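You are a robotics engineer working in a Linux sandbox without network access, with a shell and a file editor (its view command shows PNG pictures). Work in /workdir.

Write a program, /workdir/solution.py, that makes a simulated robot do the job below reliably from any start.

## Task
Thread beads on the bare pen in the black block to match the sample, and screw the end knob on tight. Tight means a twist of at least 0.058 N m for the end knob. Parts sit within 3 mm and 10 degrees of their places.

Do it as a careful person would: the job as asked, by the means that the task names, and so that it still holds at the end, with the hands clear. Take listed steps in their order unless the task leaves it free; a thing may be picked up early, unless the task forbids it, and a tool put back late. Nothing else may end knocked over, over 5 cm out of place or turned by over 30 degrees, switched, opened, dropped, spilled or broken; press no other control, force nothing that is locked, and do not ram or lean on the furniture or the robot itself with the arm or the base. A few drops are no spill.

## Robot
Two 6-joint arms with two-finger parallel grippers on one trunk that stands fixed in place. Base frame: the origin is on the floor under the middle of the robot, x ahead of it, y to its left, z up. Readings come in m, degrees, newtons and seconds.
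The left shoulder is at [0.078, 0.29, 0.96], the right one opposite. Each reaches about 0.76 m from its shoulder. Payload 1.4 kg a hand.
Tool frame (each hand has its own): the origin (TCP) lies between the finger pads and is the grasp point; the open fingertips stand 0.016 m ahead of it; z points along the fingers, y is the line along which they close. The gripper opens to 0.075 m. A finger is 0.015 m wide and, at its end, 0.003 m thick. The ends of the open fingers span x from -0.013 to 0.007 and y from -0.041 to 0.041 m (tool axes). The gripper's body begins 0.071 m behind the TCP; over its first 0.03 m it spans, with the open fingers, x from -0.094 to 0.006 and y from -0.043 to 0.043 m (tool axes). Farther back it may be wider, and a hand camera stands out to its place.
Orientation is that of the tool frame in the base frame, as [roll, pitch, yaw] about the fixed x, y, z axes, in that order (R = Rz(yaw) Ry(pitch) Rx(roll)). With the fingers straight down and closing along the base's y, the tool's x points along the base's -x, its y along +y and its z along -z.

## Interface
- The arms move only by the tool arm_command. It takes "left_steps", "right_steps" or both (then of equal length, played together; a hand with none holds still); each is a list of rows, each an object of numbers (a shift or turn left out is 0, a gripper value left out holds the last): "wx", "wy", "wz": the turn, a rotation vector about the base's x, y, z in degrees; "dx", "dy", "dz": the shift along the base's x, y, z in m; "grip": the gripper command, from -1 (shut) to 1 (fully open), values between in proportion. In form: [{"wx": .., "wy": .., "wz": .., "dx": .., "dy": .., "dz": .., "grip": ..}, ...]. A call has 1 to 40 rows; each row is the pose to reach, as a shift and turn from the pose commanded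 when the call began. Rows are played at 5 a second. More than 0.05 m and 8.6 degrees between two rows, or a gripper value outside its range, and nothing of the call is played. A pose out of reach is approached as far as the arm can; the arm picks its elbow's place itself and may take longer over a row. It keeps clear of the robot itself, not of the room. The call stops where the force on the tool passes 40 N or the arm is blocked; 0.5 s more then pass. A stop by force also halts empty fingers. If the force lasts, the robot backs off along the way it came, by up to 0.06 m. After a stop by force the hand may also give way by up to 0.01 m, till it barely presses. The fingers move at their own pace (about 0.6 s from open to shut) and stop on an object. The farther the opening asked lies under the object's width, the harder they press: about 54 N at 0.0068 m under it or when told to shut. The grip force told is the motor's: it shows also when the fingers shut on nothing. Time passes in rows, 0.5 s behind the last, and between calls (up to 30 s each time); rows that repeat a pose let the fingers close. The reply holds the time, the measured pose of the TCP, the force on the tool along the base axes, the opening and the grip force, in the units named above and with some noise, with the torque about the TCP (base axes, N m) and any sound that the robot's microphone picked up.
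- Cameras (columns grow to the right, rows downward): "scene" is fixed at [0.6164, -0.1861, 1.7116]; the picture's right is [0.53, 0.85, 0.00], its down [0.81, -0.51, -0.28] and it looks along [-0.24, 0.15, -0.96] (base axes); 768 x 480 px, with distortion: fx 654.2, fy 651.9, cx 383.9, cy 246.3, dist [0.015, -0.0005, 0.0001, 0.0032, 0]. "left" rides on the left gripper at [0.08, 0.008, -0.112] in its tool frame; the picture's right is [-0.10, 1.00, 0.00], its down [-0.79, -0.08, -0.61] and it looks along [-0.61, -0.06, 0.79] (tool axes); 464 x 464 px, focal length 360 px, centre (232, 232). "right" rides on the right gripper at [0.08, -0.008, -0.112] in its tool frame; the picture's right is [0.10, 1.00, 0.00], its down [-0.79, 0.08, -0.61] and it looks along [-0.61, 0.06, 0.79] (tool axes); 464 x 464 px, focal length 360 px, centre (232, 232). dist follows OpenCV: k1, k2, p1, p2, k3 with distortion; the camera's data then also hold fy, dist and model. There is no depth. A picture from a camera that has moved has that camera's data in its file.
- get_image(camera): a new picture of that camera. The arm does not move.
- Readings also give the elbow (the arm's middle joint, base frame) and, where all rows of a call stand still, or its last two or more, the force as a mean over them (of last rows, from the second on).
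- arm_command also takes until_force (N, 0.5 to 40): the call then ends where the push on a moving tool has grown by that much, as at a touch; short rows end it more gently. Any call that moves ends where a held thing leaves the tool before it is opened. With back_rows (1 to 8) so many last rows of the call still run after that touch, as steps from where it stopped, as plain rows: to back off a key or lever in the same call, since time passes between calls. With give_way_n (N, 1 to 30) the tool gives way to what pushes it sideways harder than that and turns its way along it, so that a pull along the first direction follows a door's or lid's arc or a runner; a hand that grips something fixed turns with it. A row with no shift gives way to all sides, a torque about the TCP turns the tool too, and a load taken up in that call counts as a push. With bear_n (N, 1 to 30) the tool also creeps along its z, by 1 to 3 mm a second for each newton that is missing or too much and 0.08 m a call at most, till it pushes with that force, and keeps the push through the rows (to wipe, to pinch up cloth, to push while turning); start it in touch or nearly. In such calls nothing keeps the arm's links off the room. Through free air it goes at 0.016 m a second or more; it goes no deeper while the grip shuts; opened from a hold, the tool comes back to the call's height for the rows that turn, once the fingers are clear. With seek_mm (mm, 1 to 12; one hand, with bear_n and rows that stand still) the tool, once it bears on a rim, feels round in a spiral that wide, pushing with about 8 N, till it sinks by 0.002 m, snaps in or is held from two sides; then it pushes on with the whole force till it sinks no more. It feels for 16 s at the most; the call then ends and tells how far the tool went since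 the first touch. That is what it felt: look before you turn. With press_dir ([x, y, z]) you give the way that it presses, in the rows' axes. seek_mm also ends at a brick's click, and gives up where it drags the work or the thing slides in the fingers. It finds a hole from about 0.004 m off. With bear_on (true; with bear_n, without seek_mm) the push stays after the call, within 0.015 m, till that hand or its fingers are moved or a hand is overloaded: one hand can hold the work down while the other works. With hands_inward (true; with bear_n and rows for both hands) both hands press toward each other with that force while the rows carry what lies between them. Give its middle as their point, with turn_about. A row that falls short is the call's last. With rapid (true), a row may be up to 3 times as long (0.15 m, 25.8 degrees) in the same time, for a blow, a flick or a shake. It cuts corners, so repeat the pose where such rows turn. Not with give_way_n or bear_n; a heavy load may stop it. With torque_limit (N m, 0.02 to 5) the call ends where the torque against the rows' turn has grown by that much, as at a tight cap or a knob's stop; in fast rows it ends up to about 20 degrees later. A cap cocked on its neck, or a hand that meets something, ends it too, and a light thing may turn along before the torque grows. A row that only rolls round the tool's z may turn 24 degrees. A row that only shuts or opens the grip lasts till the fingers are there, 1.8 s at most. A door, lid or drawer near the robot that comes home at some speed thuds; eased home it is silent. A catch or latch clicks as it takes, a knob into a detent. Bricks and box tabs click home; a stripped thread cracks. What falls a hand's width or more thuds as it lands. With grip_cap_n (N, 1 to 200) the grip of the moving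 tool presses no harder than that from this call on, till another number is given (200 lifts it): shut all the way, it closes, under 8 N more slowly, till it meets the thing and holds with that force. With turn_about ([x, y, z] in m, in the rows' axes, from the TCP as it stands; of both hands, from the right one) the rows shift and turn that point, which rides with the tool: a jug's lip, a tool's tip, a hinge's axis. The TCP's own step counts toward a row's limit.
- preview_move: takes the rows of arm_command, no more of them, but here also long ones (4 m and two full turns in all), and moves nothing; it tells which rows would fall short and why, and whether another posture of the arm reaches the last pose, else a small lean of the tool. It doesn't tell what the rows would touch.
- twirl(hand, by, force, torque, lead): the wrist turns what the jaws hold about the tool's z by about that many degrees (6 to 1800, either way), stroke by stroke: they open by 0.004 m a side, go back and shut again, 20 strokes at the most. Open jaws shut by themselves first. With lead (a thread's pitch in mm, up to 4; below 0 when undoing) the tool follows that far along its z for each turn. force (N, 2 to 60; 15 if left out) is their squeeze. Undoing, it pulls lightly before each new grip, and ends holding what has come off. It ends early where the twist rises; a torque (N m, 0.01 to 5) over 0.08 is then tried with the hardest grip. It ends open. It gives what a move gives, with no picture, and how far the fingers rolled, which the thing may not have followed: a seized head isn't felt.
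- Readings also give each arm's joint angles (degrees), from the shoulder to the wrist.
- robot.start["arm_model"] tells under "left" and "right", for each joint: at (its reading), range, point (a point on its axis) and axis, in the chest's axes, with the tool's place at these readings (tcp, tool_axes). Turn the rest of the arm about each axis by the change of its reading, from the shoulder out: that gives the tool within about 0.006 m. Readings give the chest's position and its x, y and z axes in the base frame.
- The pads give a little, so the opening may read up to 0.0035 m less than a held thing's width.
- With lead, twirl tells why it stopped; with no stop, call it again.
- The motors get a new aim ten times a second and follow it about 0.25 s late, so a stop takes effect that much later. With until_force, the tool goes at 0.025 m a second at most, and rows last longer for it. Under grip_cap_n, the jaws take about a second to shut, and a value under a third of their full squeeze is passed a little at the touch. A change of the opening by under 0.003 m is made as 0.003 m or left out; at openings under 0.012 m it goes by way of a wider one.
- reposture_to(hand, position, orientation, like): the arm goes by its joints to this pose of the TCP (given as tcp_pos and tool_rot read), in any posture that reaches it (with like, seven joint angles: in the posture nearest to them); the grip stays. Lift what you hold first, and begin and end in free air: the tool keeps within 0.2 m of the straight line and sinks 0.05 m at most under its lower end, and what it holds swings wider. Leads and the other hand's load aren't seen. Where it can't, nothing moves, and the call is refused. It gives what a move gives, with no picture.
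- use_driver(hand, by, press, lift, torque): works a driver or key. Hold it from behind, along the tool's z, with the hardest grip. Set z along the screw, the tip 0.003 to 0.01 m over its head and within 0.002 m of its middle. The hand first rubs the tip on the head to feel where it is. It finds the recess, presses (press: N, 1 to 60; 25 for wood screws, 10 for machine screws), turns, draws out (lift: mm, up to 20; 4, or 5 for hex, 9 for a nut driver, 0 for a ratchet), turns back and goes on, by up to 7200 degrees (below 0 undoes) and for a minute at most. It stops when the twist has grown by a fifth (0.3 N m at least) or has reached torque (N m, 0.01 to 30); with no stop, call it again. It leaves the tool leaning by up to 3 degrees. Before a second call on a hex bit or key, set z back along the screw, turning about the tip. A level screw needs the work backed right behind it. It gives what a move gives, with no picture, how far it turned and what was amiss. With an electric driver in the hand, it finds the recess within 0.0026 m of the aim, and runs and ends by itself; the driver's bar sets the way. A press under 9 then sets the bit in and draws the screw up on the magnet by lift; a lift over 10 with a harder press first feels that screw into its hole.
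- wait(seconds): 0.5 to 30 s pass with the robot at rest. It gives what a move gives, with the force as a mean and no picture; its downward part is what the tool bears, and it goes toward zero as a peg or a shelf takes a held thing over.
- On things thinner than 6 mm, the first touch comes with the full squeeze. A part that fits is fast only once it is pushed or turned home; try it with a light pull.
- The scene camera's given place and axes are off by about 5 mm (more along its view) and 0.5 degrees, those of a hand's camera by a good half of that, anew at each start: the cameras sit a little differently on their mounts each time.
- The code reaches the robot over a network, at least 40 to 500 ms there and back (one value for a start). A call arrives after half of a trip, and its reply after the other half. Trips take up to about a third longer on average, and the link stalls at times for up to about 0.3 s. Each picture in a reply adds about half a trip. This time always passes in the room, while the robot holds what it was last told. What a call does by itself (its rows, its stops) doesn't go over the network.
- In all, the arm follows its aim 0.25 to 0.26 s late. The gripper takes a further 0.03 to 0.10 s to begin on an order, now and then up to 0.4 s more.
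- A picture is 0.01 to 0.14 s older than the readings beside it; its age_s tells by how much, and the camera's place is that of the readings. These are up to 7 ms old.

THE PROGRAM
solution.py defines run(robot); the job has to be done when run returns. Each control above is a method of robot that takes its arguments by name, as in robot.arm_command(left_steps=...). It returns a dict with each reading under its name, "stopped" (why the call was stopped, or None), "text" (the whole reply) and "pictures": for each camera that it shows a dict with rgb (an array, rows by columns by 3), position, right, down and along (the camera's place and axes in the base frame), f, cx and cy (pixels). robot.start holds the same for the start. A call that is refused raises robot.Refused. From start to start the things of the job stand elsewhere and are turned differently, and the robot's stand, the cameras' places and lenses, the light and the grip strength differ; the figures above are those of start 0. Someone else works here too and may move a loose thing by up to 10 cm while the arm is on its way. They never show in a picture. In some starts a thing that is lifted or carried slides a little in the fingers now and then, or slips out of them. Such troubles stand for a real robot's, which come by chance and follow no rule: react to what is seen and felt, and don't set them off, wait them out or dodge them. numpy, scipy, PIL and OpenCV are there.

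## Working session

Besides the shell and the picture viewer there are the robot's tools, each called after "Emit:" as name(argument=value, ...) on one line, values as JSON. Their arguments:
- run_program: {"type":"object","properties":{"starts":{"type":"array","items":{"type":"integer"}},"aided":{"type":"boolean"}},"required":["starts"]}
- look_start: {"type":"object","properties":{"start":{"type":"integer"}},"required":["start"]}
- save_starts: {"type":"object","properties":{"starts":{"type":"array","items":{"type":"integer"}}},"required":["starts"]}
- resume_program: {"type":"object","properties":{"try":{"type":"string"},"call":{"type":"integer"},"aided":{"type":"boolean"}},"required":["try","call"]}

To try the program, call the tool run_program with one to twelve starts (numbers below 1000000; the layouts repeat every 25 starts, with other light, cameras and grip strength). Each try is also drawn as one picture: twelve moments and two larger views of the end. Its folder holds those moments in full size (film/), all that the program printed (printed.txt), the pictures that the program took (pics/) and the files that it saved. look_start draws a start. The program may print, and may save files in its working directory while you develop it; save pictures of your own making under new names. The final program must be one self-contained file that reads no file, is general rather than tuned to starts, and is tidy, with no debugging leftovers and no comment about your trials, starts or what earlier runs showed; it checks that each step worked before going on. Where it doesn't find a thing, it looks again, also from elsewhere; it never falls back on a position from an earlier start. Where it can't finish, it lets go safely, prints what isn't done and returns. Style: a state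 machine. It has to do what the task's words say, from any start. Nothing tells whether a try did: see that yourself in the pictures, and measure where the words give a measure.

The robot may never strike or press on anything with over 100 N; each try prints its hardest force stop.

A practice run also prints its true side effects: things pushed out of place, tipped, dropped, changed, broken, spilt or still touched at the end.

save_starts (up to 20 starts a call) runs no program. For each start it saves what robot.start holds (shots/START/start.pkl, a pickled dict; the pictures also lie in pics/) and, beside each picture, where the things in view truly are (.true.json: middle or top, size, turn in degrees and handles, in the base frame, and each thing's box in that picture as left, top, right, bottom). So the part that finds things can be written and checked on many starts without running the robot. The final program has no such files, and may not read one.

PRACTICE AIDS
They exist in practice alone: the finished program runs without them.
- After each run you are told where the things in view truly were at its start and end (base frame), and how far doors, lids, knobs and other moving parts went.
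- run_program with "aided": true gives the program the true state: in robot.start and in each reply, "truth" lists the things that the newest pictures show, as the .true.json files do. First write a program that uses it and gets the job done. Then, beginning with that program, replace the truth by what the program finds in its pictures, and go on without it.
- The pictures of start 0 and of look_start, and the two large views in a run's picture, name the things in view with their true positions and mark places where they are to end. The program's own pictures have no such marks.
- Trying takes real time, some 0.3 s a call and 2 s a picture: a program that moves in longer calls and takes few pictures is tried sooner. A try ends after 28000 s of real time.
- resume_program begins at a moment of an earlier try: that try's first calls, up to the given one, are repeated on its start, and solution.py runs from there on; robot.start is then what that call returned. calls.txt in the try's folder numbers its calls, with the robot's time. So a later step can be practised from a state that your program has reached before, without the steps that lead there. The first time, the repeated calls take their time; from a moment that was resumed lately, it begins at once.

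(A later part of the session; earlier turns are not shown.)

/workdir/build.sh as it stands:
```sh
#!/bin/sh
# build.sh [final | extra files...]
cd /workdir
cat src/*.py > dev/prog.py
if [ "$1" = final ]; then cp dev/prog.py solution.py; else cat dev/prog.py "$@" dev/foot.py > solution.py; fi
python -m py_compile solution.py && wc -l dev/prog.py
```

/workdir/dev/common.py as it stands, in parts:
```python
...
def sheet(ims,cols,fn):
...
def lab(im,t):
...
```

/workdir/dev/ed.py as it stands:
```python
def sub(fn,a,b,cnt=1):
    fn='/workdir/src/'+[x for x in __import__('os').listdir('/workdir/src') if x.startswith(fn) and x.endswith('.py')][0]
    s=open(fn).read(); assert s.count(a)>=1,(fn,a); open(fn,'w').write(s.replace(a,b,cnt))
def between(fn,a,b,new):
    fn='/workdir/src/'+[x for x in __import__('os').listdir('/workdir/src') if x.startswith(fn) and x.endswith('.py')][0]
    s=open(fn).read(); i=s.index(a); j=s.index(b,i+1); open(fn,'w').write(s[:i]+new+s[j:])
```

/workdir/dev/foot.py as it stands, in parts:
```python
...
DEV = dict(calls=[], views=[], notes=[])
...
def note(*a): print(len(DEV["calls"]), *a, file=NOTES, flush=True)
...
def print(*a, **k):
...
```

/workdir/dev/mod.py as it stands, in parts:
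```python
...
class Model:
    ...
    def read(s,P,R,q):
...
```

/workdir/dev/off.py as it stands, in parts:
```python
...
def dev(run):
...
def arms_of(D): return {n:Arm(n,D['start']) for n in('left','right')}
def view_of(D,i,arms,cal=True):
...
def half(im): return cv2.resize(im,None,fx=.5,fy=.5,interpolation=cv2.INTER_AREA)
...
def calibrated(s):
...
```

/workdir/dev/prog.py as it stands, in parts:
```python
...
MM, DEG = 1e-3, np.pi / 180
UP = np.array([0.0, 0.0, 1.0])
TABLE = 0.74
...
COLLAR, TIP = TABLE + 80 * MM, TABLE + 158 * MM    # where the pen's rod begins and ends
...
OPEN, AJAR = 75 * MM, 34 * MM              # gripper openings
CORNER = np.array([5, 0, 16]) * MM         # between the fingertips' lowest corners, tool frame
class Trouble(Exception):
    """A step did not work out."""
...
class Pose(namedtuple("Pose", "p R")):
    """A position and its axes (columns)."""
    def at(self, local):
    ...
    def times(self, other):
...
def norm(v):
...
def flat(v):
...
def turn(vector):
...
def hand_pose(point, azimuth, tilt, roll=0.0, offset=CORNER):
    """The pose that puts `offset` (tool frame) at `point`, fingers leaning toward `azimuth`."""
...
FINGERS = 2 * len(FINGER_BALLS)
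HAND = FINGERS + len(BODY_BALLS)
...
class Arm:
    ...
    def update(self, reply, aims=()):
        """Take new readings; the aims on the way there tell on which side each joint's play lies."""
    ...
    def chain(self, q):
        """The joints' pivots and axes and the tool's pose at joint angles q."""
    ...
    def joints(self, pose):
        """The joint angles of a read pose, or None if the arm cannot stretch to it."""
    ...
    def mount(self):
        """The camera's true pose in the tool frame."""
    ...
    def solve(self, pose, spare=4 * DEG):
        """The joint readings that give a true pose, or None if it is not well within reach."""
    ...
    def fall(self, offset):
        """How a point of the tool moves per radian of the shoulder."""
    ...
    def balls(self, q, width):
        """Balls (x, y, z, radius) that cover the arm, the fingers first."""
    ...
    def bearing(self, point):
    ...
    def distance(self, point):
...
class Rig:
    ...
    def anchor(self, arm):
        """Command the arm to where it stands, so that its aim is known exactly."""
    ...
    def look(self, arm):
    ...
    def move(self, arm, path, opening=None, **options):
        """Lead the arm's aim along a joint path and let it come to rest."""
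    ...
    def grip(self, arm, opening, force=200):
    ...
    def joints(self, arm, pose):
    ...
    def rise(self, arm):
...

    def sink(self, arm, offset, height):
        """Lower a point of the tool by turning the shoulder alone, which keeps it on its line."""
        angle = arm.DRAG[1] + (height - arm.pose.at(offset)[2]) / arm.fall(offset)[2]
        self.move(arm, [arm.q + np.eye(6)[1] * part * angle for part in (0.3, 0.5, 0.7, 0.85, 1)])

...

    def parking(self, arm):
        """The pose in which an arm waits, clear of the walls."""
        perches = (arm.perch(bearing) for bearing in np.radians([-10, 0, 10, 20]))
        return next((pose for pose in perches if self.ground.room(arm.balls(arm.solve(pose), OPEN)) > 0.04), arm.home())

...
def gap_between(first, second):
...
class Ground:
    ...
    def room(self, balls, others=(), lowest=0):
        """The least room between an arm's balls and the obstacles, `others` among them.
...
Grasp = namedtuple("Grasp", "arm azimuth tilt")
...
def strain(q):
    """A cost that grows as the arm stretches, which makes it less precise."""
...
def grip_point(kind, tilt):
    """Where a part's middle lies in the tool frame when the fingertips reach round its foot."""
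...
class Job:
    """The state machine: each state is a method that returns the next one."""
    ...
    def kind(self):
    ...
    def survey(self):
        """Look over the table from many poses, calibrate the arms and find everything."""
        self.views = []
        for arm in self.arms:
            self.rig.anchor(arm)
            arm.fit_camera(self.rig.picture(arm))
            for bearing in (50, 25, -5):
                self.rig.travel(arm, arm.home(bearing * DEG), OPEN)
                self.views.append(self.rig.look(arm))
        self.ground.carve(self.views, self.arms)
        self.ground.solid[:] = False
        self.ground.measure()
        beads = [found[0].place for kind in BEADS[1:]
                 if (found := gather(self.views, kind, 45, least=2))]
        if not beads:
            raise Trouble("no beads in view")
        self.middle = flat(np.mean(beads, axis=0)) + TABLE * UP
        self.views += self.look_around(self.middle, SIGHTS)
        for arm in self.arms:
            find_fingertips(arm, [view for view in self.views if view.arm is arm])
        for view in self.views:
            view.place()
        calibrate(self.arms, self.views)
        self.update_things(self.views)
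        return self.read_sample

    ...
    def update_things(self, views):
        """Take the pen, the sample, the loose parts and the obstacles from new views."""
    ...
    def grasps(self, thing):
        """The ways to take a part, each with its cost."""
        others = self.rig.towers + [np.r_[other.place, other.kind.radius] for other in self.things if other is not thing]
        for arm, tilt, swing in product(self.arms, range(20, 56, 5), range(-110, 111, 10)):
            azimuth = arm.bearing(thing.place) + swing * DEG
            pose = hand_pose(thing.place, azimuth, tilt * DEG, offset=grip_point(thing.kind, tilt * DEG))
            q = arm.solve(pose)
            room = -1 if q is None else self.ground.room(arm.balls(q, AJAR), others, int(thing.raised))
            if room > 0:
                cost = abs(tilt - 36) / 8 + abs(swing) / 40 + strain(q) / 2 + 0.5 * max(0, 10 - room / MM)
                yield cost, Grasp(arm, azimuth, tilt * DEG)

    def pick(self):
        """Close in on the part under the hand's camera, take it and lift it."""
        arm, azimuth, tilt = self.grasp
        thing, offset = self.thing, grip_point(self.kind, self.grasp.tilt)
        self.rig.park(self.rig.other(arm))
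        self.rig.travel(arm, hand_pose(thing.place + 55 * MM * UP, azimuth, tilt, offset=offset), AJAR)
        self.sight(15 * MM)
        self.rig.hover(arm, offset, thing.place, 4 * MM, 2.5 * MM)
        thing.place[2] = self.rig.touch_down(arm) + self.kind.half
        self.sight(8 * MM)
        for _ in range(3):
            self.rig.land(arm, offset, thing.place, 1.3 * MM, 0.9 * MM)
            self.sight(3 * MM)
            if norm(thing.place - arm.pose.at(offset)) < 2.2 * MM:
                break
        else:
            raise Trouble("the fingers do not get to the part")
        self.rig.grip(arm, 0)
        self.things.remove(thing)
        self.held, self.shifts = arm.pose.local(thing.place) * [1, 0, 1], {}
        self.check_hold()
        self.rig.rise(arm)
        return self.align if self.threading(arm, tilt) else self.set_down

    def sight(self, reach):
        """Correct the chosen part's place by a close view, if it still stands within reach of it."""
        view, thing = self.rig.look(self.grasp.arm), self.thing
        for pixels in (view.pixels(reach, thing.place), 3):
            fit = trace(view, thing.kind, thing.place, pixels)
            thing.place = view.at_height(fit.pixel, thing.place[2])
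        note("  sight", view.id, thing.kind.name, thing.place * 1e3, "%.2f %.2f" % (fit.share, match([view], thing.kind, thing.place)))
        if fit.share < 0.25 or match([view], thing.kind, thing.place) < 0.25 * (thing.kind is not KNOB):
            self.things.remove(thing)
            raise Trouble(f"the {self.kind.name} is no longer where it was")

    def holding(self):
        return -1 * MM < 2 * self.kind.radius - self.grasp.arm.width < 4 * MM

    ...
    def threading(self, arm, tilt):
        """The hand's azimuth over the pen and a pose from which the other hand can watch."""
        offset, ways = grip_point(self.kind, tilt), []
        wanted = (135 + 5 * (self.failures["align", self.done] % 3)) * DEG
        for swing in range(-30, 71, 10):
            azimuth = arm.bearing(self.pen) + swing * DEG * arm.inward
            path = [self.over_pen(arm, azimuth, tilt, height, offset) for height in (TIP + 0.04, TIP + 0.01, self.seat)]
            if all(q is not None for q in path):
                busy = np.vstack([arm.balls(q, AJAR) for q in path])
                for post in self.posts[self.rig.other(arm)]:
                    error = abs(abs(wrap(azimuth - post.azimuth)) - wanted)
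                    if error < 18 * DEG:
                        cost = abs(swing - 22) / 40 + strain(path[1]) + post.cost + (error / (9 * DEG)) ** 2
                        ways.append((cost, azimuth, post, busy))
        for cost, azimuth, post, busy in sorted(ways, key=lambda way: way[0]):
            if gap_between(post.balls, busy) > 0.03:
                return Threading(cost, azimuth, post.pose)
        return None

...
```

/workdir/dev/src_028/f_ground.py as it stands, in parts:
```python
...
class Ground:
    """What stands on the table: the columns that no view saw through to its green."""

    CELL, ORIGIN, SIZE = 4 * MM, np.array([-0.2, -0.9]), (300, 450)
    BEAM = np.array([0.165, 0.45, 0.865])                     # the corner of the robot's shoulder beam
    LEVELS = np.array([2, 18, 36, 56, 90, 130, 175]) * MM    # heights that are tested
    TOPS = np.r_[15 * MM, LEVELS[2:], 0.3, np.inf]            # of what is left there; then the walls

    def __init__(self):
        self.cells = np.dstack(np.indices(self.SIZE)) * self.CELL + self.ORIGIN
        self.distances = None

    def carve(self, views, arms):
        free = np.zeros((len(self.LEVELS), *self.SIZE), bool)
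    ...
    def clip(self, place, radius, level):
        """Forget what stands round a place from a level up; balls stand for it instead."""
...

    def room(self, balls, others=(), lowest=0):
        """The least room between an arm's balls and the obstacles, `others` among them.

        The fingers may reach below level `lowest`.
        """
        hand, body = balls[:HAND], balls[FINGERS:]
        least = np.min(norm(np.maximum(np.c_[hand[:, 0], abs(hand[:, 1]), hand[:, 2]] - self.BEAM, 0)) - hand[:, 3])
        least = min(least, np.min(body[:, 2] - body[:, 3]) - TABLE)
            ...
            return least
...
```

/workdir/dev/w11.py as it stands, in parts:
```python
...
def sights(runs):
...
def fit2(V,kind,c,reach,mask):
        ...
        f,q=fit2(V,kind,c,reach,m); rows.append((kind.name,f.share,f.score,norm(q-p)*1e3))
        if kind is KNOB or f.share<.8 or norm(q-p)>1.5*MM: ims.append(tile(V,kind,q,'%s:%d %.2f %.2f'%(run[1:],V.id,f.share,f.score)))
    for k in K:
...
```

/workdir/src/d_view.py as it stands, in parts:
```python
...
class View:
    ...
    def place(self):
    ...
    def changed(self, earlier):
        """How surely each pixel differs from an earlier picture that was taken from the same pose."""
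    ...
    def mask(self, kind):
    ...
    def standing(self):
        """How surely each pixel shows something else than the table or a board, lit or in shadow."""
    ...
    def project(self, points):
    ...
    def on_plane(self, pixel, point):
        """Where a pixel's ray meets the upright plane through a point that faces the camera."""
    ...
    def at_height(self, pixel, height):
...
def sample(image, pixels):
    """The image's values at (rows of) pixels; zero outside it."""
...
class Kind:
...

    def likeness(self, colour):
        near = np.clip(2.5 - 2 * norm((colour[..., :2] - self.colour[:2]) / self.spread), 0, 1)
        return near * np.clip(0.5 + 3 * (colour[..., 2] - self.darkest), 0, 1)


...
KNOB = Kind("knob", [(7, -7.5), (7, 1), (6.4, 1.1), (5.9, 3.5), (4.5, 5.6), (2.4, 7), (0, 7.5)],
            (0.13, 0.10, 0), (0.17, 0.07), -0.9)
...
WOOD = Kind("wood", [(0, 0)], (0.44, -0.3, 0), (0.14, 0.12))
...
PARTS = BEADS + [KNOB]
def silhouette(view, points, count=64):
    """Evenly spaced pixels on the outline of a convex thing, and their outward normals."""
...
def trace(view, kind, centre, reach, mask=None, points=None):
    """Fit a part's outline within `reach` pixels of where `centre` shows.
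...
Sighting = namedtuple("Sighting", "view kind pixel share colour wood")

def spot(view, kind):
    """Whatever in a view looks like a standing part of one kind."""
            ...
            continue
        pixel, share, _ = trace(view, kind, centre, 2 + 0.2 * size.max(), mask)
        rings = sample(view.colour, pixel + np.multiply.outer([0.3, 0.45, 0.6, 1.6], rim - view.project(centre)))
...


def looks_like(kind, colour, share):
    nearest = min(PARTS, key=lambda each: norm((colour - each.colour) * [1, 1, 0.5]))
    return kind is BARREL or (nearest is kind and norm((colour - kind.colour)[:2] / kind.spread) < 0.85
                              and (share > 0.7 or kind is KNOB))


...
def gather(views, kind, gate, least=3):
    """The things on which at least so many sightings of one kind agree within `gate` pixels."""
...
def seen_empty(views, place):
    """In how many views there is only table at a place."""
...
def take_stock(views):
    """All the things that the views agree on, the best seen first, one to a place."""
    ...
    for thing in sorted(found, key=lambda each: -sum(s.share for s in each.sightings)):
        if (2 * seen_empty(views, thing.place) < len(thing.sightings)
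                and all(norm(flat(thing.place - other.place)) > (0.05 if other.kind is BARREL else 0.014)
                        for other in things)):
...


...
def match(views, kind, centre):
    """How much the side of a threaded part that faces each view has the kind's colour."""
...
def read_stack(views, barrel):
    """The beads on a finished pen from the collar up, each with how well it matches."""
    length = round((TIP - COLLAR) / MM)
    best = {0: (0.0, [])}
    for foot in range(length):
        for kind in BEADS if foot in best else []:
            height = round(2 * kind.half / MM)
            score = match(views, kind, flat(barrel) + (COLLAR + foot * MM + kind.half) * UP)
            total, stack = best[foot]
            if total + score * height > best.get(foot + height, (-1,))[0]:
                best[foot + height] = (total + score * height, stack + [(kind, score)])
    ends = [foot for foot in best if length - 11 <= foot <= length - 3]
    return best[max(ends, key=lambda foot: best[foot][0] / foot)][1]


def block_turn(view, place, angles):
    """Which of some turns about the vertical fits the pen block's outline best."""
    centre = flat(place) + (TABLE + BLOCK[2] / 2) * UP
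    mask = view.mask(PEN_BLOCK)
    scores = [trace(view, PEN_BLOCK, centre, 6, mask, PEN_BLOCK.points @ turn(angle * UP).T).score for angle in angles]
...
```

View /workdir/dev/a.png

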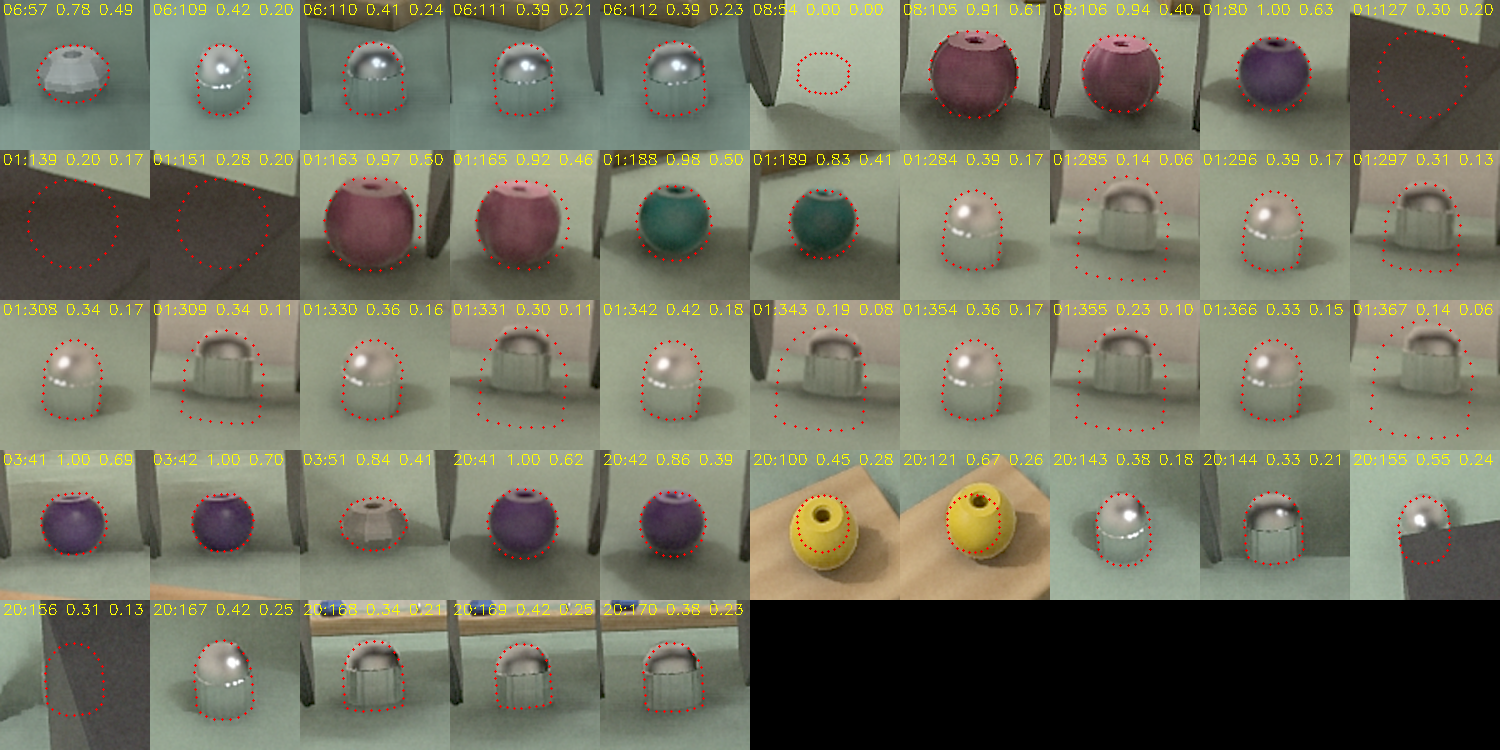

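```bash
cd /workdir/runs; grep -A9 -m1 "chose \[68\|chose \[67" 030_start101/notes.txt | cut -c1-100; grep -h chose 030_start120/notes.txt | cut -c1-80; cd ../dev; cat > w12.py <<'EOF'
from off import *
import sys
D=dev(sys.argv[1]); A=arms_of(D); lo,hi=int(sys.argv[2]),int(sys.argv[3])
for n,a in A.items():
    v=[v for v in D['views'] if v['arm']==n and 'look_around' not in v['tag'] and 'survey' not in v['tag']][0]; a.errors=v['errors']; a.tips=v['tips']
V=[view_of(D,i,A,0) for i in range(lo,hi)]
for t in take_stock(V): print(t.kind.name,t.place*1e3,len(t.sightings),'share %.2f'%np.median([s.share for s in t.sightings]),np.median([s.colour for s in t.sightings],axis=0),'wood %.2f'%np.median([s.wood for s in t.sightings]))
for k in sys.argv[4:]:
    for t in gather(V,[x for x in PARTS if x.name==k][0],3.5,2): print(' raw',t.kind.name,t.place*1e3,len(t.sightings),'share %.2f'%np.median([s.share for s in t.sightings]),np.median([s.colour for s in t.sightings],axis=0),seen_empty(V,t.place))
if len(sys.argv)>4: sheet([lab(half(v.rgb[::-1,::-1]),v.id) for v in V],7,'a.png')
EOF
python w12.py 030_start120 0 26; echo;  python w12.py 030_start108 0 26 teal
```

```text
811   chose [680.7 -42.8 747.5] right 9.999999999999998 50.0
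815   sight 284 knob [681.1 -41.3 747.5] 0.41 0.42
816     land [ 2.3 -2.7 -4.2] [ 3.6 -2.2  0. ]
817     land [1.3 0.4 1.3] [0.9 0.3 0. ]
818     touch 745.1 743.9 [-1.3, 0.2, 1.5]
819   sight 285 knob [763.   15.8 751.4] 0.23 0.92
819 ## pick: the knob is no longer where it was
847   chose [681.6 -43.6 747.5] right 0.0 50.0
850   sight 296 knob [681.8 -40.8 747.5] 0.34 0.44
851     land [ 2.2  1.2 -3.7] [3.3 1.7 0. ]
68   chose [393.3  55.6 744. ] left 0.0 35.0
100   chose [285.   51.5 747. ] right 0.0 35.0
139   chose [285.1  51.6 747. ] left -9.999999999999995 35.0
171   chose [407.9 -13.4 745. ] left 0.0 35.0
206   chose [289.2 -42.4 748.5] left 0.0 35.0
238   chose [ 331.7 -161.2  747. ] left 0.0 35.0
269   chose [522.3 211.5 744. ] left 80.0 20.0
326   chose [524.5 207.6 744. ] left 70.0 25.0
357   chose [435.4 -77.6 754. ] left -39.99999999999999 35.0
387   chose [539.2  89.1 747.5] left -59.99999999999999 35.0
423   chose [537.7  88.2 747.5] left 20.0 25.0
460   chose [537.4  88.8 747.5] left -70.0 50.0
white [408.08 -13.43 745.  ] 19 share 1.00 [0.19 0.1  0.4 ] wood 0.00
gold [435.53 -77.81 754.  ] 19 share 0.95 [ 0.41 -0.71 -0.09] wood 0.65
barrel [464.72  63.96 802.  ] 19 share 0.92 [ 1.24  0.81 -0.31] wood 0.00
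gold [393.32  55.52 744.  ] 19 share 0.91 [ 0.37 -0.68 -0.25] wood 0.00
pink [289.24 -42.81 748.5 ] 16 share 1.00 [0.83 0.48 0.05] wood 0.00
blue [ 536.33 -119.89  755.  ] 17 share 1.00 [-0.16  0.76 -0.25] wood 0.99
teal [ 331.64 -161.21  747.  ] 16 share 1.00 [-0.88  0.13 -0.33] wood 0.00
purple [285.05  51.48 747.  ] 15 share 1.00 [ 0.57  0.88 -0.32] wood 0.00
yellow [509.81 193.49 757.  ] 15 share 1.00 [ 0.38 -1.18 -0.19] wood 0.54
knob [539.12  88.35 747.5 ] 9 share 0.70 [ 0.15  0.08 -0.01] wood 0.00
barrel [434.61 292.52 802.  ] 10 share 0.50 [ 1.05  0.43 -0.67] wood 0.53

yellow [ 570.22 -228.68  757.  ] 20 share 1.00 [ 0.39 -1.29 -0.3 ] wood 0.54
barrel [ 445.34 -287.84  802.  ] 21 share 0.94 [ 1.27  0.81 -0.31] wood 0.00
purple [ 367.55 -306.31  747.  ] 17 share 1.00 [ 0.57  0.9  -0.25] wood 0.00
blue [ 348.48 -374.57  755.  ] 16 share 1.00 [-0.27  0.79 -0.29] wood 1.00
pink [ 342.94 -149.28  748.5 ] 13 share 1.00 [0.84 0.47 0.07] wood 0.00
gold [ 335.99 -269.28  744.  ] 14 share 0.98 [ 0.4  -0.7  -0.32] wood 0.00
barrel [ 730.11 -234.35  802.  ] 16 share 0.83 [ 1.13  0.59 -0.61] wood 0.52
gold [419.28 -36.22 744.  ] 12 share 1.00 [ 0.39 -0.69 -0.49] wood 0.00
white [ 268.32 -258.2   745.  ] 9 share 1.00 [0.2  0.11 0.55] wood 0.06
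teal [ 205.65 -431.07  747.  ] 7 share 1.00 [-0.87  0.12 -0.35] wood 0.00
knob [ 292.25 -180.83  747.5 ] 7 share 0.61 [ 0.14  0.08 -0.09] wood 0.00
gold [ 576.17 -245.24  744.  ] 4 share 0.82 [ 0.39 -1.   -0.19] wood 0.17
 raw teal [ 205.65 -431.07  747.  ] 7 share 1.00 [-0.87  0.12 -0.35] 0
```

View /workdir/dev/a.png

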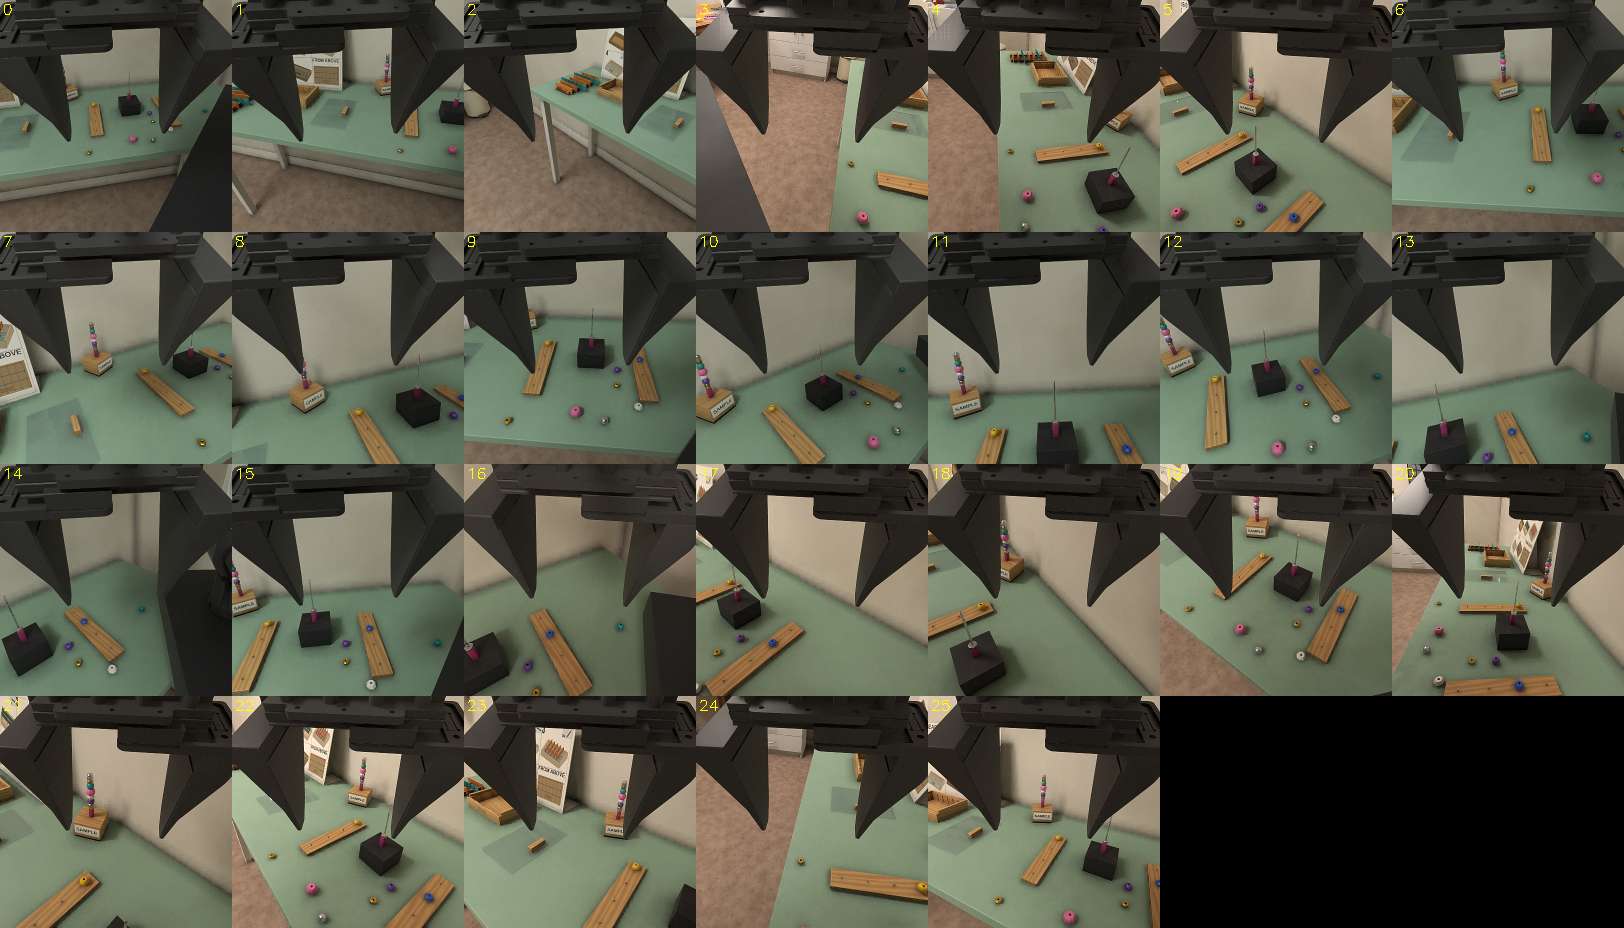

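```bash
cd /workdir/dev; cat > w13.py <<'EOF'
from off import *
def moves(D):
    A=arms_of(D)
    for n,(fn,k,r) in enumerate(D['calls']):
        if fn=='reposture_to':
            a=A[k['hand']]; a.aim=a.q; a.update(r)
        elif fn=='arm_command':
            for name,a in A.items():
                q0=a.q.copy(); a.update(r)
                if name+'_steps' in k:
                    w=k[name+'_steps'][-1]; c=a.chain(a.aim)[2]; aim0=a.aim
                    aim=a.joints(Pose(c.p+[w['dx'],w['dy'],w['dz']],turn(np.radians([w['wx'],w['wy'],w['wz']]))@c.R))
                    if aim is not None: a.aim=aim
                    yield n+1,a,q0,aim0,r
if __name__=='__main__':
  for s in (106,108,101,103,120):
    run='030_start%d'%s; D=dev(run); N=open(glob.glob(f'/workdir/runs/{run}*/notes.txt')[0]).read().split('\n')
    land={int(l.split()[0]) for l in N if ' land ' in l}; touch={int(l.split()[0]) for l in N if ' touch ' in l}
    L=[];T=[]
    for n,a,q0,aim0,r in moves(D):
        if n in land: L.append((a.name=='left',a.distance(a.read.p),(a.aim-a.q)[1]/DEG))
        if n in touch and n-1 in land: T.append((a.name=='left',a.distance(a.read.p),(a.aim-a.q)[1]/DEG,(a.q-q0)[1]/DEG))
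    L=np.array(L);T=np.array(T)
    for left in (1,0):
        for lo,hi in((.2,.35),(.35,.5),(.5,.6),(.6,.8)):
            m=(L[:,0]==left)&(L[:,1]>lo)&(L[:,1]<hi); t=(T[:,0]==left)&(T[:,1]>lo)&(T[:,1]<hi)
            if m.sum()>2: print(s,'LR'[1-left],lo,m.sum(),'land lag',np.percentile(L[m,2],[5,50,95]),'first touch lag',T[t,2][:5],'moved',T[t,3][:5])
EOF
python w13.py; python - <<'EOF'
from off import *
class R: Refused=Exception
D,A,V=calibrated(108); R.start=D['start']; j=Job(R); j.rig.arms[:]=[A['left'],A['right']]; j.views=V; j.update_things(V)
t=[x for x in j.things if x.kind.name=='teal'][0]; a=A['right']; print(t.place,a.base)
for tilt in range(0,56,5):
    s=''
    for swing in range(-180,180,10):
        pose=hand_pose(t.place,a.bearing(t.place)+swing*DEG,tilt*DEG,offset=grip_point(t.kind,tilt*DEG)); q=a.solve(pose)
        s+='.' if q is None else 'o' if j.ground.room(a.balls(q,AJAR))>0 else 'x'
    print('%2d'%tilt,s)
EOF
```

```text
106 L 0.2 6 land lag [0.52 0.75 0.81] first touch lag [0.72] moved [1.61]
106 L 0.35 20 land lag [0.68 0.94 1.08] first touch lag [0.79 0.94 1.1  1.02] moved [1.04 1.2  0.87 1.12]
106 L 0.5 37 land lag [0.69 0.9  1.07] first touch lag [0.92] moved [0.82]
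106 R 0.5 15 land lag [0.64 0.85 1.06] first touch lag [0.73] moved [0.79]
108 R 0.2 19 land lag [0.14 0.51 0.7 ] first touch lag [1.58 1.5  1.27 1.6  0.91] moved [0.89 0.98 0.97 1.54 1.03]
108 R 0.35 29 land lag [0.66 0.92 1.22] first touch lag [1.07] moved [0.64]
101 L 0.35 16 land lag [0.47 0.77 0.88] first touch lag [1.08 0.94 1.18] moved [0.56 0.7  0.65]
101 L 0.5 27 land lag [0.55 0.88 1.11] first touch lag [1.08] moved [0.52]
101 R 0.2 5 land lag [0.43 0.55 0.69] first touch lag [1.31] moved [0.8]
101 R 0.35 19 land lag [0.48 0.66 0.81] first touch lag [1.17 1.27 1.11 1.08 1.05] moved [0.52 0.72 0.71 0.52 0.65]
101 R 0.5 31 land lag [0.78 0.97 1.8 ] first touch lag [1.41 1.01] moved [0.02 0.44]
101 R 0.6 21 land lag [0.48 0.99 1.23] first touch lag [1.03 1.22 1.22 1.19 1.04] moved [0.39 0.23 0.13 0.15 0.29]
103 L 0.35 6 land lag [0.44 0.45 0.52] first touch lag [0.41] moved [1.07]
103 L 0.5 15 land lag [0.68 0.87 1.01] first touch lag [0.96 0.93 0.9 ] moved [0.65 0.71 0.69]
120 L 0.2 5 land lag [0.49 0.64 0.67] first touch lag [1.25] moved [0.82]
120 L 0.35 37 land lag [0.56 0.7  0.93] first touch lag [1.15 1.01 0.95] moved [0.65 0.63 0.83]
120 L 0.5 24 land lag [0.56 0.95 1.22] first touch lag [0.97 1.01 0.43 0.73 0.92] moved [0.57 0.49 1.01 0.83 0.59]
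120 R 0.35 3 land lag [0.53 0.68 0.72] first touch lag [0.91] moved [0.87]
[ 0.2  -0.43  0.75] [ 0.06 -0.3   0.92]
 0 ......xxxxxxxxxxxxxxxxxxxoooxxx.....
 5 ......xxxxxxxxxxxxxxxxxxxooxxxx.....
10 .......xxxxxxxxxxxxxxxxxxxxxxx......
15 .......xxxxxxxxxxxxxxxxxxxxxxx......
20 ........xxxxxxxxxxxxxxxxxxxxxx......
25 ........xxxxxxxxxxxxxxxxxxxxx.......
30 .........xxxxxxxx...xxxxxxxx........
35 ..........xxxxx.......xxxxxx........
40 ..........xxxxx.......xxxxx.........
45 ...........xxx.........xxxx.........
50 ...........xxx.........xxx..........
55 ............xx.........xx...........
```

```bash
cd /workdir/dev; python - <<'EOF'
from w13 import *
D=dev('030_start103')
for n,a,q0,aim0,r in moves(D):
    if 217<=n<=221:
        print(n,a.name,q0/DEG,a.q/DEG,a.aim/DEG,a.read.p,a.chain(a.aim)[2].p)
        if n==219:
            c=a.chain(aim0)[2]
            for w in D['calls'][n-1][1]['left_steps'][::5]:
                P=Pose(c.p+[w['dx'],w['dy'],w['dz']],turn(np.radians([w['wx'],w['wy'],w['wz']]))@c.R); print('   ',P.p,a.joints(P)/DEG)
            print(a.balls(a.q,OPEN)[FINGERS:].round(3).tolist())
from w11 import *
C={}
for run,V,kind,c,reach,p,n in sights(['030_start%d'%s for s in(106,108,101,103,120)]):
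    if n==0:
        f,q=fit2(V,kind,c,reach,np.maximum(V.standing(),V.mask(kind)))
        rim=silhouette(V,q+kind.points)[0]-V.project(q)
        col=np.median(sample(V.colour,f.pixel+np.multiply.outer([.3,.45,.6],rim)),axis=(0,1)); C.setdefault(kind.name,[]).append(col)
for k,v in C.items(): print(k,len(v),np.min(v,0),np.median(v,0),np.max(v,0))
print(np.sort(np.array(C['gold'])[:,1]))
EOF
```

```text
218 right [ 35.54   7.77 110.91  11.6   90.79  -0.94] [10.46  4.13 39.77 64.59 91.92 -1.58] [10.3   4.04 39.55 64.88 92.11 -1.54] [ 0.43 -0.24  1.32] [ 0.43 -0.24  1.32]
219 left [ -4.67 -13.94 104.38  71.55  89.79   0.88] [ 82.25  -0.26  99.67  82.35 113.2  102.88] [ 87.47   1.09  99.38  83.66 115.27 109.  ] [0.12 0.03 1.  ] [0.11 0.03 1.  ]
    [0.29 0.32 1.03] [ -4.93 -13.84 104.32  71.83  90.12   0.68]
    [0.29 0.27 1.03] [  6.07 -11.64 103.27  73.35  93.07  13.58]
    [0.28 0.22 1.02] [ 19.2   -9.59 102.64  75.01  96.65  28.97]
    [0.26 0.17 1.02] [ 32.33  -7.53 102.01  76.68 100.23  44.36]
    [0.24 0.13 1.01] [ 45.46  -5.48 101.39  78.34 103.81  59.75]
    [0.2  0.09 1.01] [ 58.59  -3.43 100.76  80.   107.39  75.14]
    [0.16 0.06 1.  ] [ 71.72  -1.37 100.13  81.66 110.97  90.53]
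    [0.12 0.03 1.  ] [ 84.85   0.68  99.51  83.32 114.55 105.93]
[[0.096, 0.058, 1.081, 0.028], [0.114, 0.005, 1.084, 0.028], [0.142, 0.076, 1.102, 0.028], [0.161, 0.023, 1.105, 0.028], [0.11, 0.036, 1.134, 0.035], [0.093, 0.033, 1.176, 0.035], [0.053, 0.015, 1.114, 0.01], [0.03, 0.006, 1.095, 0.01], [0.005, -0.004, 1.073, 0.017], [0.087, 0.103, 1.17, 0.04], [0.097, 0.031, 1.242, 0.04], [0.091, 0.072, 1.239, 0.04], [0.085, 0.114, 1.236, 0.04], [0.08, 0.155, 1.233, 0.04], [0.074, 0.197, 1.23, 0.04], [0.068, 0.238, 1.227, 0.04], [0.063, 0.28, 1.224, 0.04], [0.063, 0.28, 1.171, 0.04], [0.063, 0.28, 1.118, 0.04], [0.063, 0.28, 1.066, 0.04], [0.063, 0.28, 1.013, 0.04], [0.063, 0.28, 0.96, 0.04]]
220 left [ 82.25  -0.26  99.67  82.35 113.2  102.88] [ 82.25  -0.21  99.62  82.42 113.18 102.82] [ 87.48   1.09  99.39  83.65 115.27 109.01] [0.12 0.03 1.  ] [0.11 0.03 1.  ]
221 left [ 82.25  -0.21  99.62  82.42 113.18 102.82] [ 82.25  -0.22  99.64  82.4  113.18 102.82] [ 87.49   1.09  99.4   83.65 115.27 109.01] [0.12 0.03 1.  ] [0.11 0.03 1.  ]
gold 18 [ 0.37 -1.45 -0.65] [ 0.4  -0.79 -0.41] [ 0.42 -0.75 -0.28]
purple 7 [ 0.55  0.83 -0.61] [ 0.56  0.9  -0.42] [ 0.58  0.95 -0.15]
white 8 [0.18 0.11 0.29] [0.18 0.12 0.37] [0.19 0.12 0.52]
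pink 7 [ 0.82  0.44 -0.4 ] [ 0.82  0.47 -0.06] [0.84 0.49 0.15]
teal 4 [-0.92  0.11 -0.6 ] [-0.91  0.14 -0.33] [-0.82  0.15 -0.27]
knob 11 [ 0.11  0.06 -0.59] [ 0.12  0.08 -0.06] [0.19 0.11 0.1 ]
[-1.45 -1.4  -0.83 -0.83 -0.81 -0.8  -0.8  -0.8  -0.79 -0.79 -0.79 -0.78 -0.78 -0.78 -0.78 -0.77 -0.76 -0.75]
```

```bash
cd /workdir/dev; cat > e5.py <<'EOF'
from ed import *
sub('f','''    BEAM = np.array([0.165, 0.45, 0.865])                     # the corner of the robot's shoulder beam
''','''    TRUNK = np.array([[0.165, 0.45, 0.865], [0.06, 0.15, 2]])    # corners of the robot's beam and mast
''')
s=open('/workdir/src/f_ground.py').read(); s=s[:s.index('    def room(self')]+'''    def clearances(self, balls):
        """The room between each ball (columns) and what stands up to each level (rows)."""
        i, j = np.clip(np.rint((balls[:, :2] - self.ORIGIN) / self.CELL), 0, np.subtract(self.SIZE, 1)).astype(int).T
        above = np.maximum(balls[:, 2] - TABLE - self.TOPS[:, None], 0)
        return np.hypot(self.distances[:, i, j], above) - balls[:, 3]

    def room(self, balls, others=(), lowest=0):
        """The least room between an arm's balls and the obstacles, `others` among them.

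        The fingers may reach below level `lowest`.
        """
        hand, body = balls[:HAND], balls[FINGERS:]
        outside = np.maximum(np.c_[hand[:, 0], abs(hand[:, 1]), hand[:, 2]] - self.TRUNK[:, None], 0)
        least = min(np.min(norm(outside) - hand[:, 3]), np.min(body[:, 2] - body[:, 3]) - TABLE)
        if self.distances is None:
            return least
        room = self.clearances(balls)
        room[-1, HAND + 4:] = np.inf
        room[:lowest, :FINGERS] = np.inf
        return min(least, room.min(), gap_between(balls, np.array(others)) if len(others) else np.inf)

    def shows(self, eye, point, others):
        """Whether nothing higher than a board stands between a camera and a point."""
        line = np.c_[np.linspace(point, eye, 12)[2:], np.full(10, 5 * MM)]
        return self.clearances(line)[1:].min() > 0 and gap_between(line, np.array(others)) > 0


'''; open('/workdir/src/f_ground.py','w').write(s)
between('c','    def sink(self, arm, offset, height):','    def parking(self, arm):','''    def dip(self, arm, angle):
        """Turn the shoulder alone downward; its drag grows with the arm's reach."""
        drag = (0.3 + 1.15 * arm.distance(arm.pose.p)) * DEG
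        self.move(arm, [arm.q + np.eye(6)[1] * part * (drag + angle) for part in (0.3, 0.5, 0.7, 0.85, 1)])

    def sink(self, arm, offset, height):
        """Lower a point of the tool to a height, on the line that the shoulder gives it."""
        self.dip(arm, (height - arm.pose.at(offset)[2]) / arm.fall(offset)[2])

    def touch_down(self, arm):
        """Sink until the fingertips rest lightly on what is under them, and return its height."""
        for _ in range(7):
            before = arm.q[1]
            self.dip(arm, 0.8 * DEG)
            note("    touch %.2f %.1f" % ((arm.q[1] - before) / DEG, arm.pose.at(CORNER)[2] * 1e3), DEV['calls'][-1][2][arm.name + '_contact_force'])
            if arm.q[1] - before < 0.25 * DEG:
                return arm.pose.at(CORNER)[2]
        raise Trouble("the fingertips do not meet the table")

''')
between('g','        for arm, tilt, swing in product(self.arms, range(20, 56, 5)','    def pick(self):','''        for arm, tilt, swing in product(self.arms, range(0, 56, 5), range(-120, 121, 10)):
            azimuth = arm.bearing(thing.place) + swing * DEG
            pose = hand_pose(thing.place, azimuth, tilt * DEG, offset=grip_point(thing.kind, tilt * DEG))
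            q = arm.solve(pose)
            room = -1 if q is None else self.ground.room(arm.balls(q, AJAR), others, int(thing.raised))
            if room > 0 and self.ground.shows(pose.times(arm.mount()).p, thing.place, others):
                cost = abs(tilt - 36) / 8 + abs(swing) / 40 + strain(q) / 2 + 0.5 * max(0, 10 - room / MM)
                yield cost, Grasp(arm, azimuth, tilt * DEG)

''')
sub('g','''        offset, ways = grip_point(self.kind, tilt), []
        wanted =''','''        if tilt < 20 * DEG:
            return None
        offset, ways = grip_point(self.kind, tilt), []
        wanted =''')
between('g','        view, thing = self.rig.look(self.grasp.arm), self.thing','    def holding','''        view, thing, kind = self.rig.look(self.grasp.arm), self.thing, self.kind
        mask = np.maximum(view.standing(), np.maximum(view.mask(kind), 0.4 * (kind is KNOB)))
        for pixels in (view.pixels(reach, thing.place), 3):
            seen = examine(view, kind, thing.place, pixels, mask)
            thing.place = view.at_height(seen.pixel, thing.place[2])
        note("  sight", view.id, kind.name, thing.place * 1e3, "%.2f %.2f" % (seen.share, kind.oddness(seen.colour)))
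        if seen.share < (0.2 if kind is KNOB else 0.5) or (reach > 10 * MM and kind.oddness(seen.colour) > 1.3):
            self.things.remove(thing)
            raise Trouble(f"the {kind.name} is no longer where it was")

''')
between('d','''        pixel, share, _ = trace(view, kind, centre, 2 + 0.2''','def looks_like','''        found.append(examine(view, kind, centre, 2 + 0.2 * size.max(), mask))
    return [each for each in found if each.share > 0.35]


''')
sub('d','''def spot(view, kind):''','''def examine(view, kind, centre, reach, mask):
    """Fit a standing part's outline, and take the colours inside and around it."""
    pixel, share, _ = trace(view, kind, centre, reach, mask)
    rim = silhouette(view, centre + kind.points)[0] - view.project(centre)
    rings = sample(view.colour, pixel + np.multiply.outer([0.3, 0.45, 0.6, 1.6], rim))
    colour = np.median(rings[:3], axis=(0, 1)) - [0, 0, np.percentile(rings[3, :, 2], 65)]
    return Sighting(view, kind, pixel, share, colour, WOOD.likeness(rings[3]).mean())


def spot(view, kind):''')
sub('d','''    def likeness(self, colour):
        near = np.clip(2.5 - 2 * norm((colour[..., :2] - self.colour[:2]) / self.spread), 0, 1)
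''','''    def oddness(self, colour):
        """How many spreads a hue lies off the kind's own."""
        return norm((colour[..., :2] - self.colour[:2]) / self.spread)

    def likeness(self, colour):
        near = np.clip(2.5 - 2 * self.oddness(colour), 0, 1)
''')
sub('d','''(nearest is kind and norm((colour - kind.colour)[:2] / kind.spread) < 0.85
                              and (share > 0.7 or kind is KNOB))''','''(nearest is kind and kind.oddness(colour) < 0.85 and (share > 0.7 or kind is KNOB))''')
sub('d','''        if (2 * seen_empty(views, thing.place) < len(thing.sightings)
''','''        own = sum(all(norm(s.view.project(other.place) - s.pixel) > s.view.pixels(other.kind.radius, other.place)
                      for other in things) for s in thing.sightings)
        if (own > max(2, 2 * seen_empty(views, thing.place))
''')
between('d','''    length = round((TIP - COLLAR) / MM)''','def block_turn','''    length = round((TIP - COLLAR) / MM)
    scores = {(kind, foot): match(views, kind, flat(barrel) + (COLLAR + foot * MM + kind.half) * UP)
              for kind in BEADS for foot in range(-3, length)}
    stacks = []
    for start in range(-3, 4):
        best = {start: (0.0, [])}
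        for foot in range(start, length):
            for kind in BEADS if foot in best else []:
                height, (total, stack) = round(2 * kind.half / MM), best[foot]
                if total + scores[kind, foot] * height > best.get(foot + height, (-1,))[0]:
                    best[foot + height] = (total + scores[kind, foot] * height, stack + [(kind, scores[kind, foot])])
        stacks += [(total / (top - start), stack) for top, (total, stack) in best.items()
                   if length - 11 <= top - start <= length - 3]
    return max(stacks, key=lambda each: each[0])[1]


''')
sub('g','''        for arm in self.arms:
            if arm is not holder:
                self.rig.grip(arm, max(AJAR, arm.width))
            self.rig.rise(arm)
            self.rig.anchor(arm)
''','''        for arm in self.arms:
            self.rig.anchor(arm)
            if arm is not holder:
                self.rig.grip(arm, max(AJAR, arm.width))
            self.rig.rise(arm)
''')
EOF
python e5.py; cd ..; ./build.sh; cd dev; python w12.py 030_start108 0 26 | cut -c1-50; cat > w14.py <<'EOF'
from off import *
import sys
# held-part fits: observer variants
K={k.name:k for k in PARTS}
def fits(runs):
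    for run in runs:
        D=dev(run); A=arms_of(D)
        for f in D.get('fits',[]):
            yield run[-3:],f,view_of(D,f['view'],A),(None if f['own'] else view_of(D,f['plate'],A)),K[f['kind']]
def tile(V,kind,c,text,R=20,S=150,mask=None):
    x,y=np.int32(V.project(c)); Z=S/(2*R); src=V.rgb if mask is None else np.uint8(np.dstack([mask]*3)*255)
    im=cv2.resize(cv2.copyMakeBorder(src,199,199,199,199,0)[199+y-R:199+y+R,199+x-R:199+x+R],(S,S),interpolation=cv2.INTER_CUBIC); im=np.uint8(255*(im/255.)**.7)
    for p in silhouette(V,c+kind.points,24)[0]: cv2.circle(im,tuple(np.int32((p-[x-R,y-R]+.5)*Z)),1,(255,0,0),-1)
    return lab(im[::-1,::-1].copy(),text)
if __name__=='__main__':
    ims=[];seen=set()
    for run,f,V,P,kind in fits(sys.argv[1:]):
        if P is not None and kind.name in('gold','white','knob') and (run,f['plate']) not in seen:
            seen.add((run,f['plate'])); m=V.mask(kind)*V.changed(P)
            fit=trace(V,kind,f['part'],V.pixels(5*MM,f['part']),m); c=V.on_plane(fit.pixel,f['part'])
            ims+=[tile(V,kind,c,'%s:%d %.2f'%(run,V.id,fit.share)),tile(V,kind,c,'',mask=(m+V.changed(P))/2)]
    sheet(ims[:50],10,'a.png')
EOF
python w14.py 030_start106 030_start108 030_start101 030_start103 030_start120
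```

```text
1473 dev/prog.py
yellow [ 570.22 -228.68  757.  ] 20 share 1.00 [ 0
barrel [ 445.34 -287.84  802.  ] 21 share 0.94 [ 1
purple [ 367.55 -306.31  747.  ] 17 share 1.00 [ 0
blue [ 348.48 -374.57  755.  ] 16 share 1.00 [-0.2
pink [ 342.94 -149.28  748.5 ] 13 share 1.00 [0.84
gold [ 335.99 -269.28  744.  ] 14 share 0.98 [ 0.4
barrel [ 730.11 -234.35  802.  ] 16 share 0.83 [ 1
gold [419.28 -36.22 744.  ] 12 share 1.00 [ 0.39 -
white [ 268.32 -258.2   745.  ] 9 share 1.00 [0.2 
teal [ 205.65 -431.07  747.  ] 7 share 1.00 [-0.87
knob [ 292.25 -180.83  747.5 ] 7 share 0.61 [ 0.14
```

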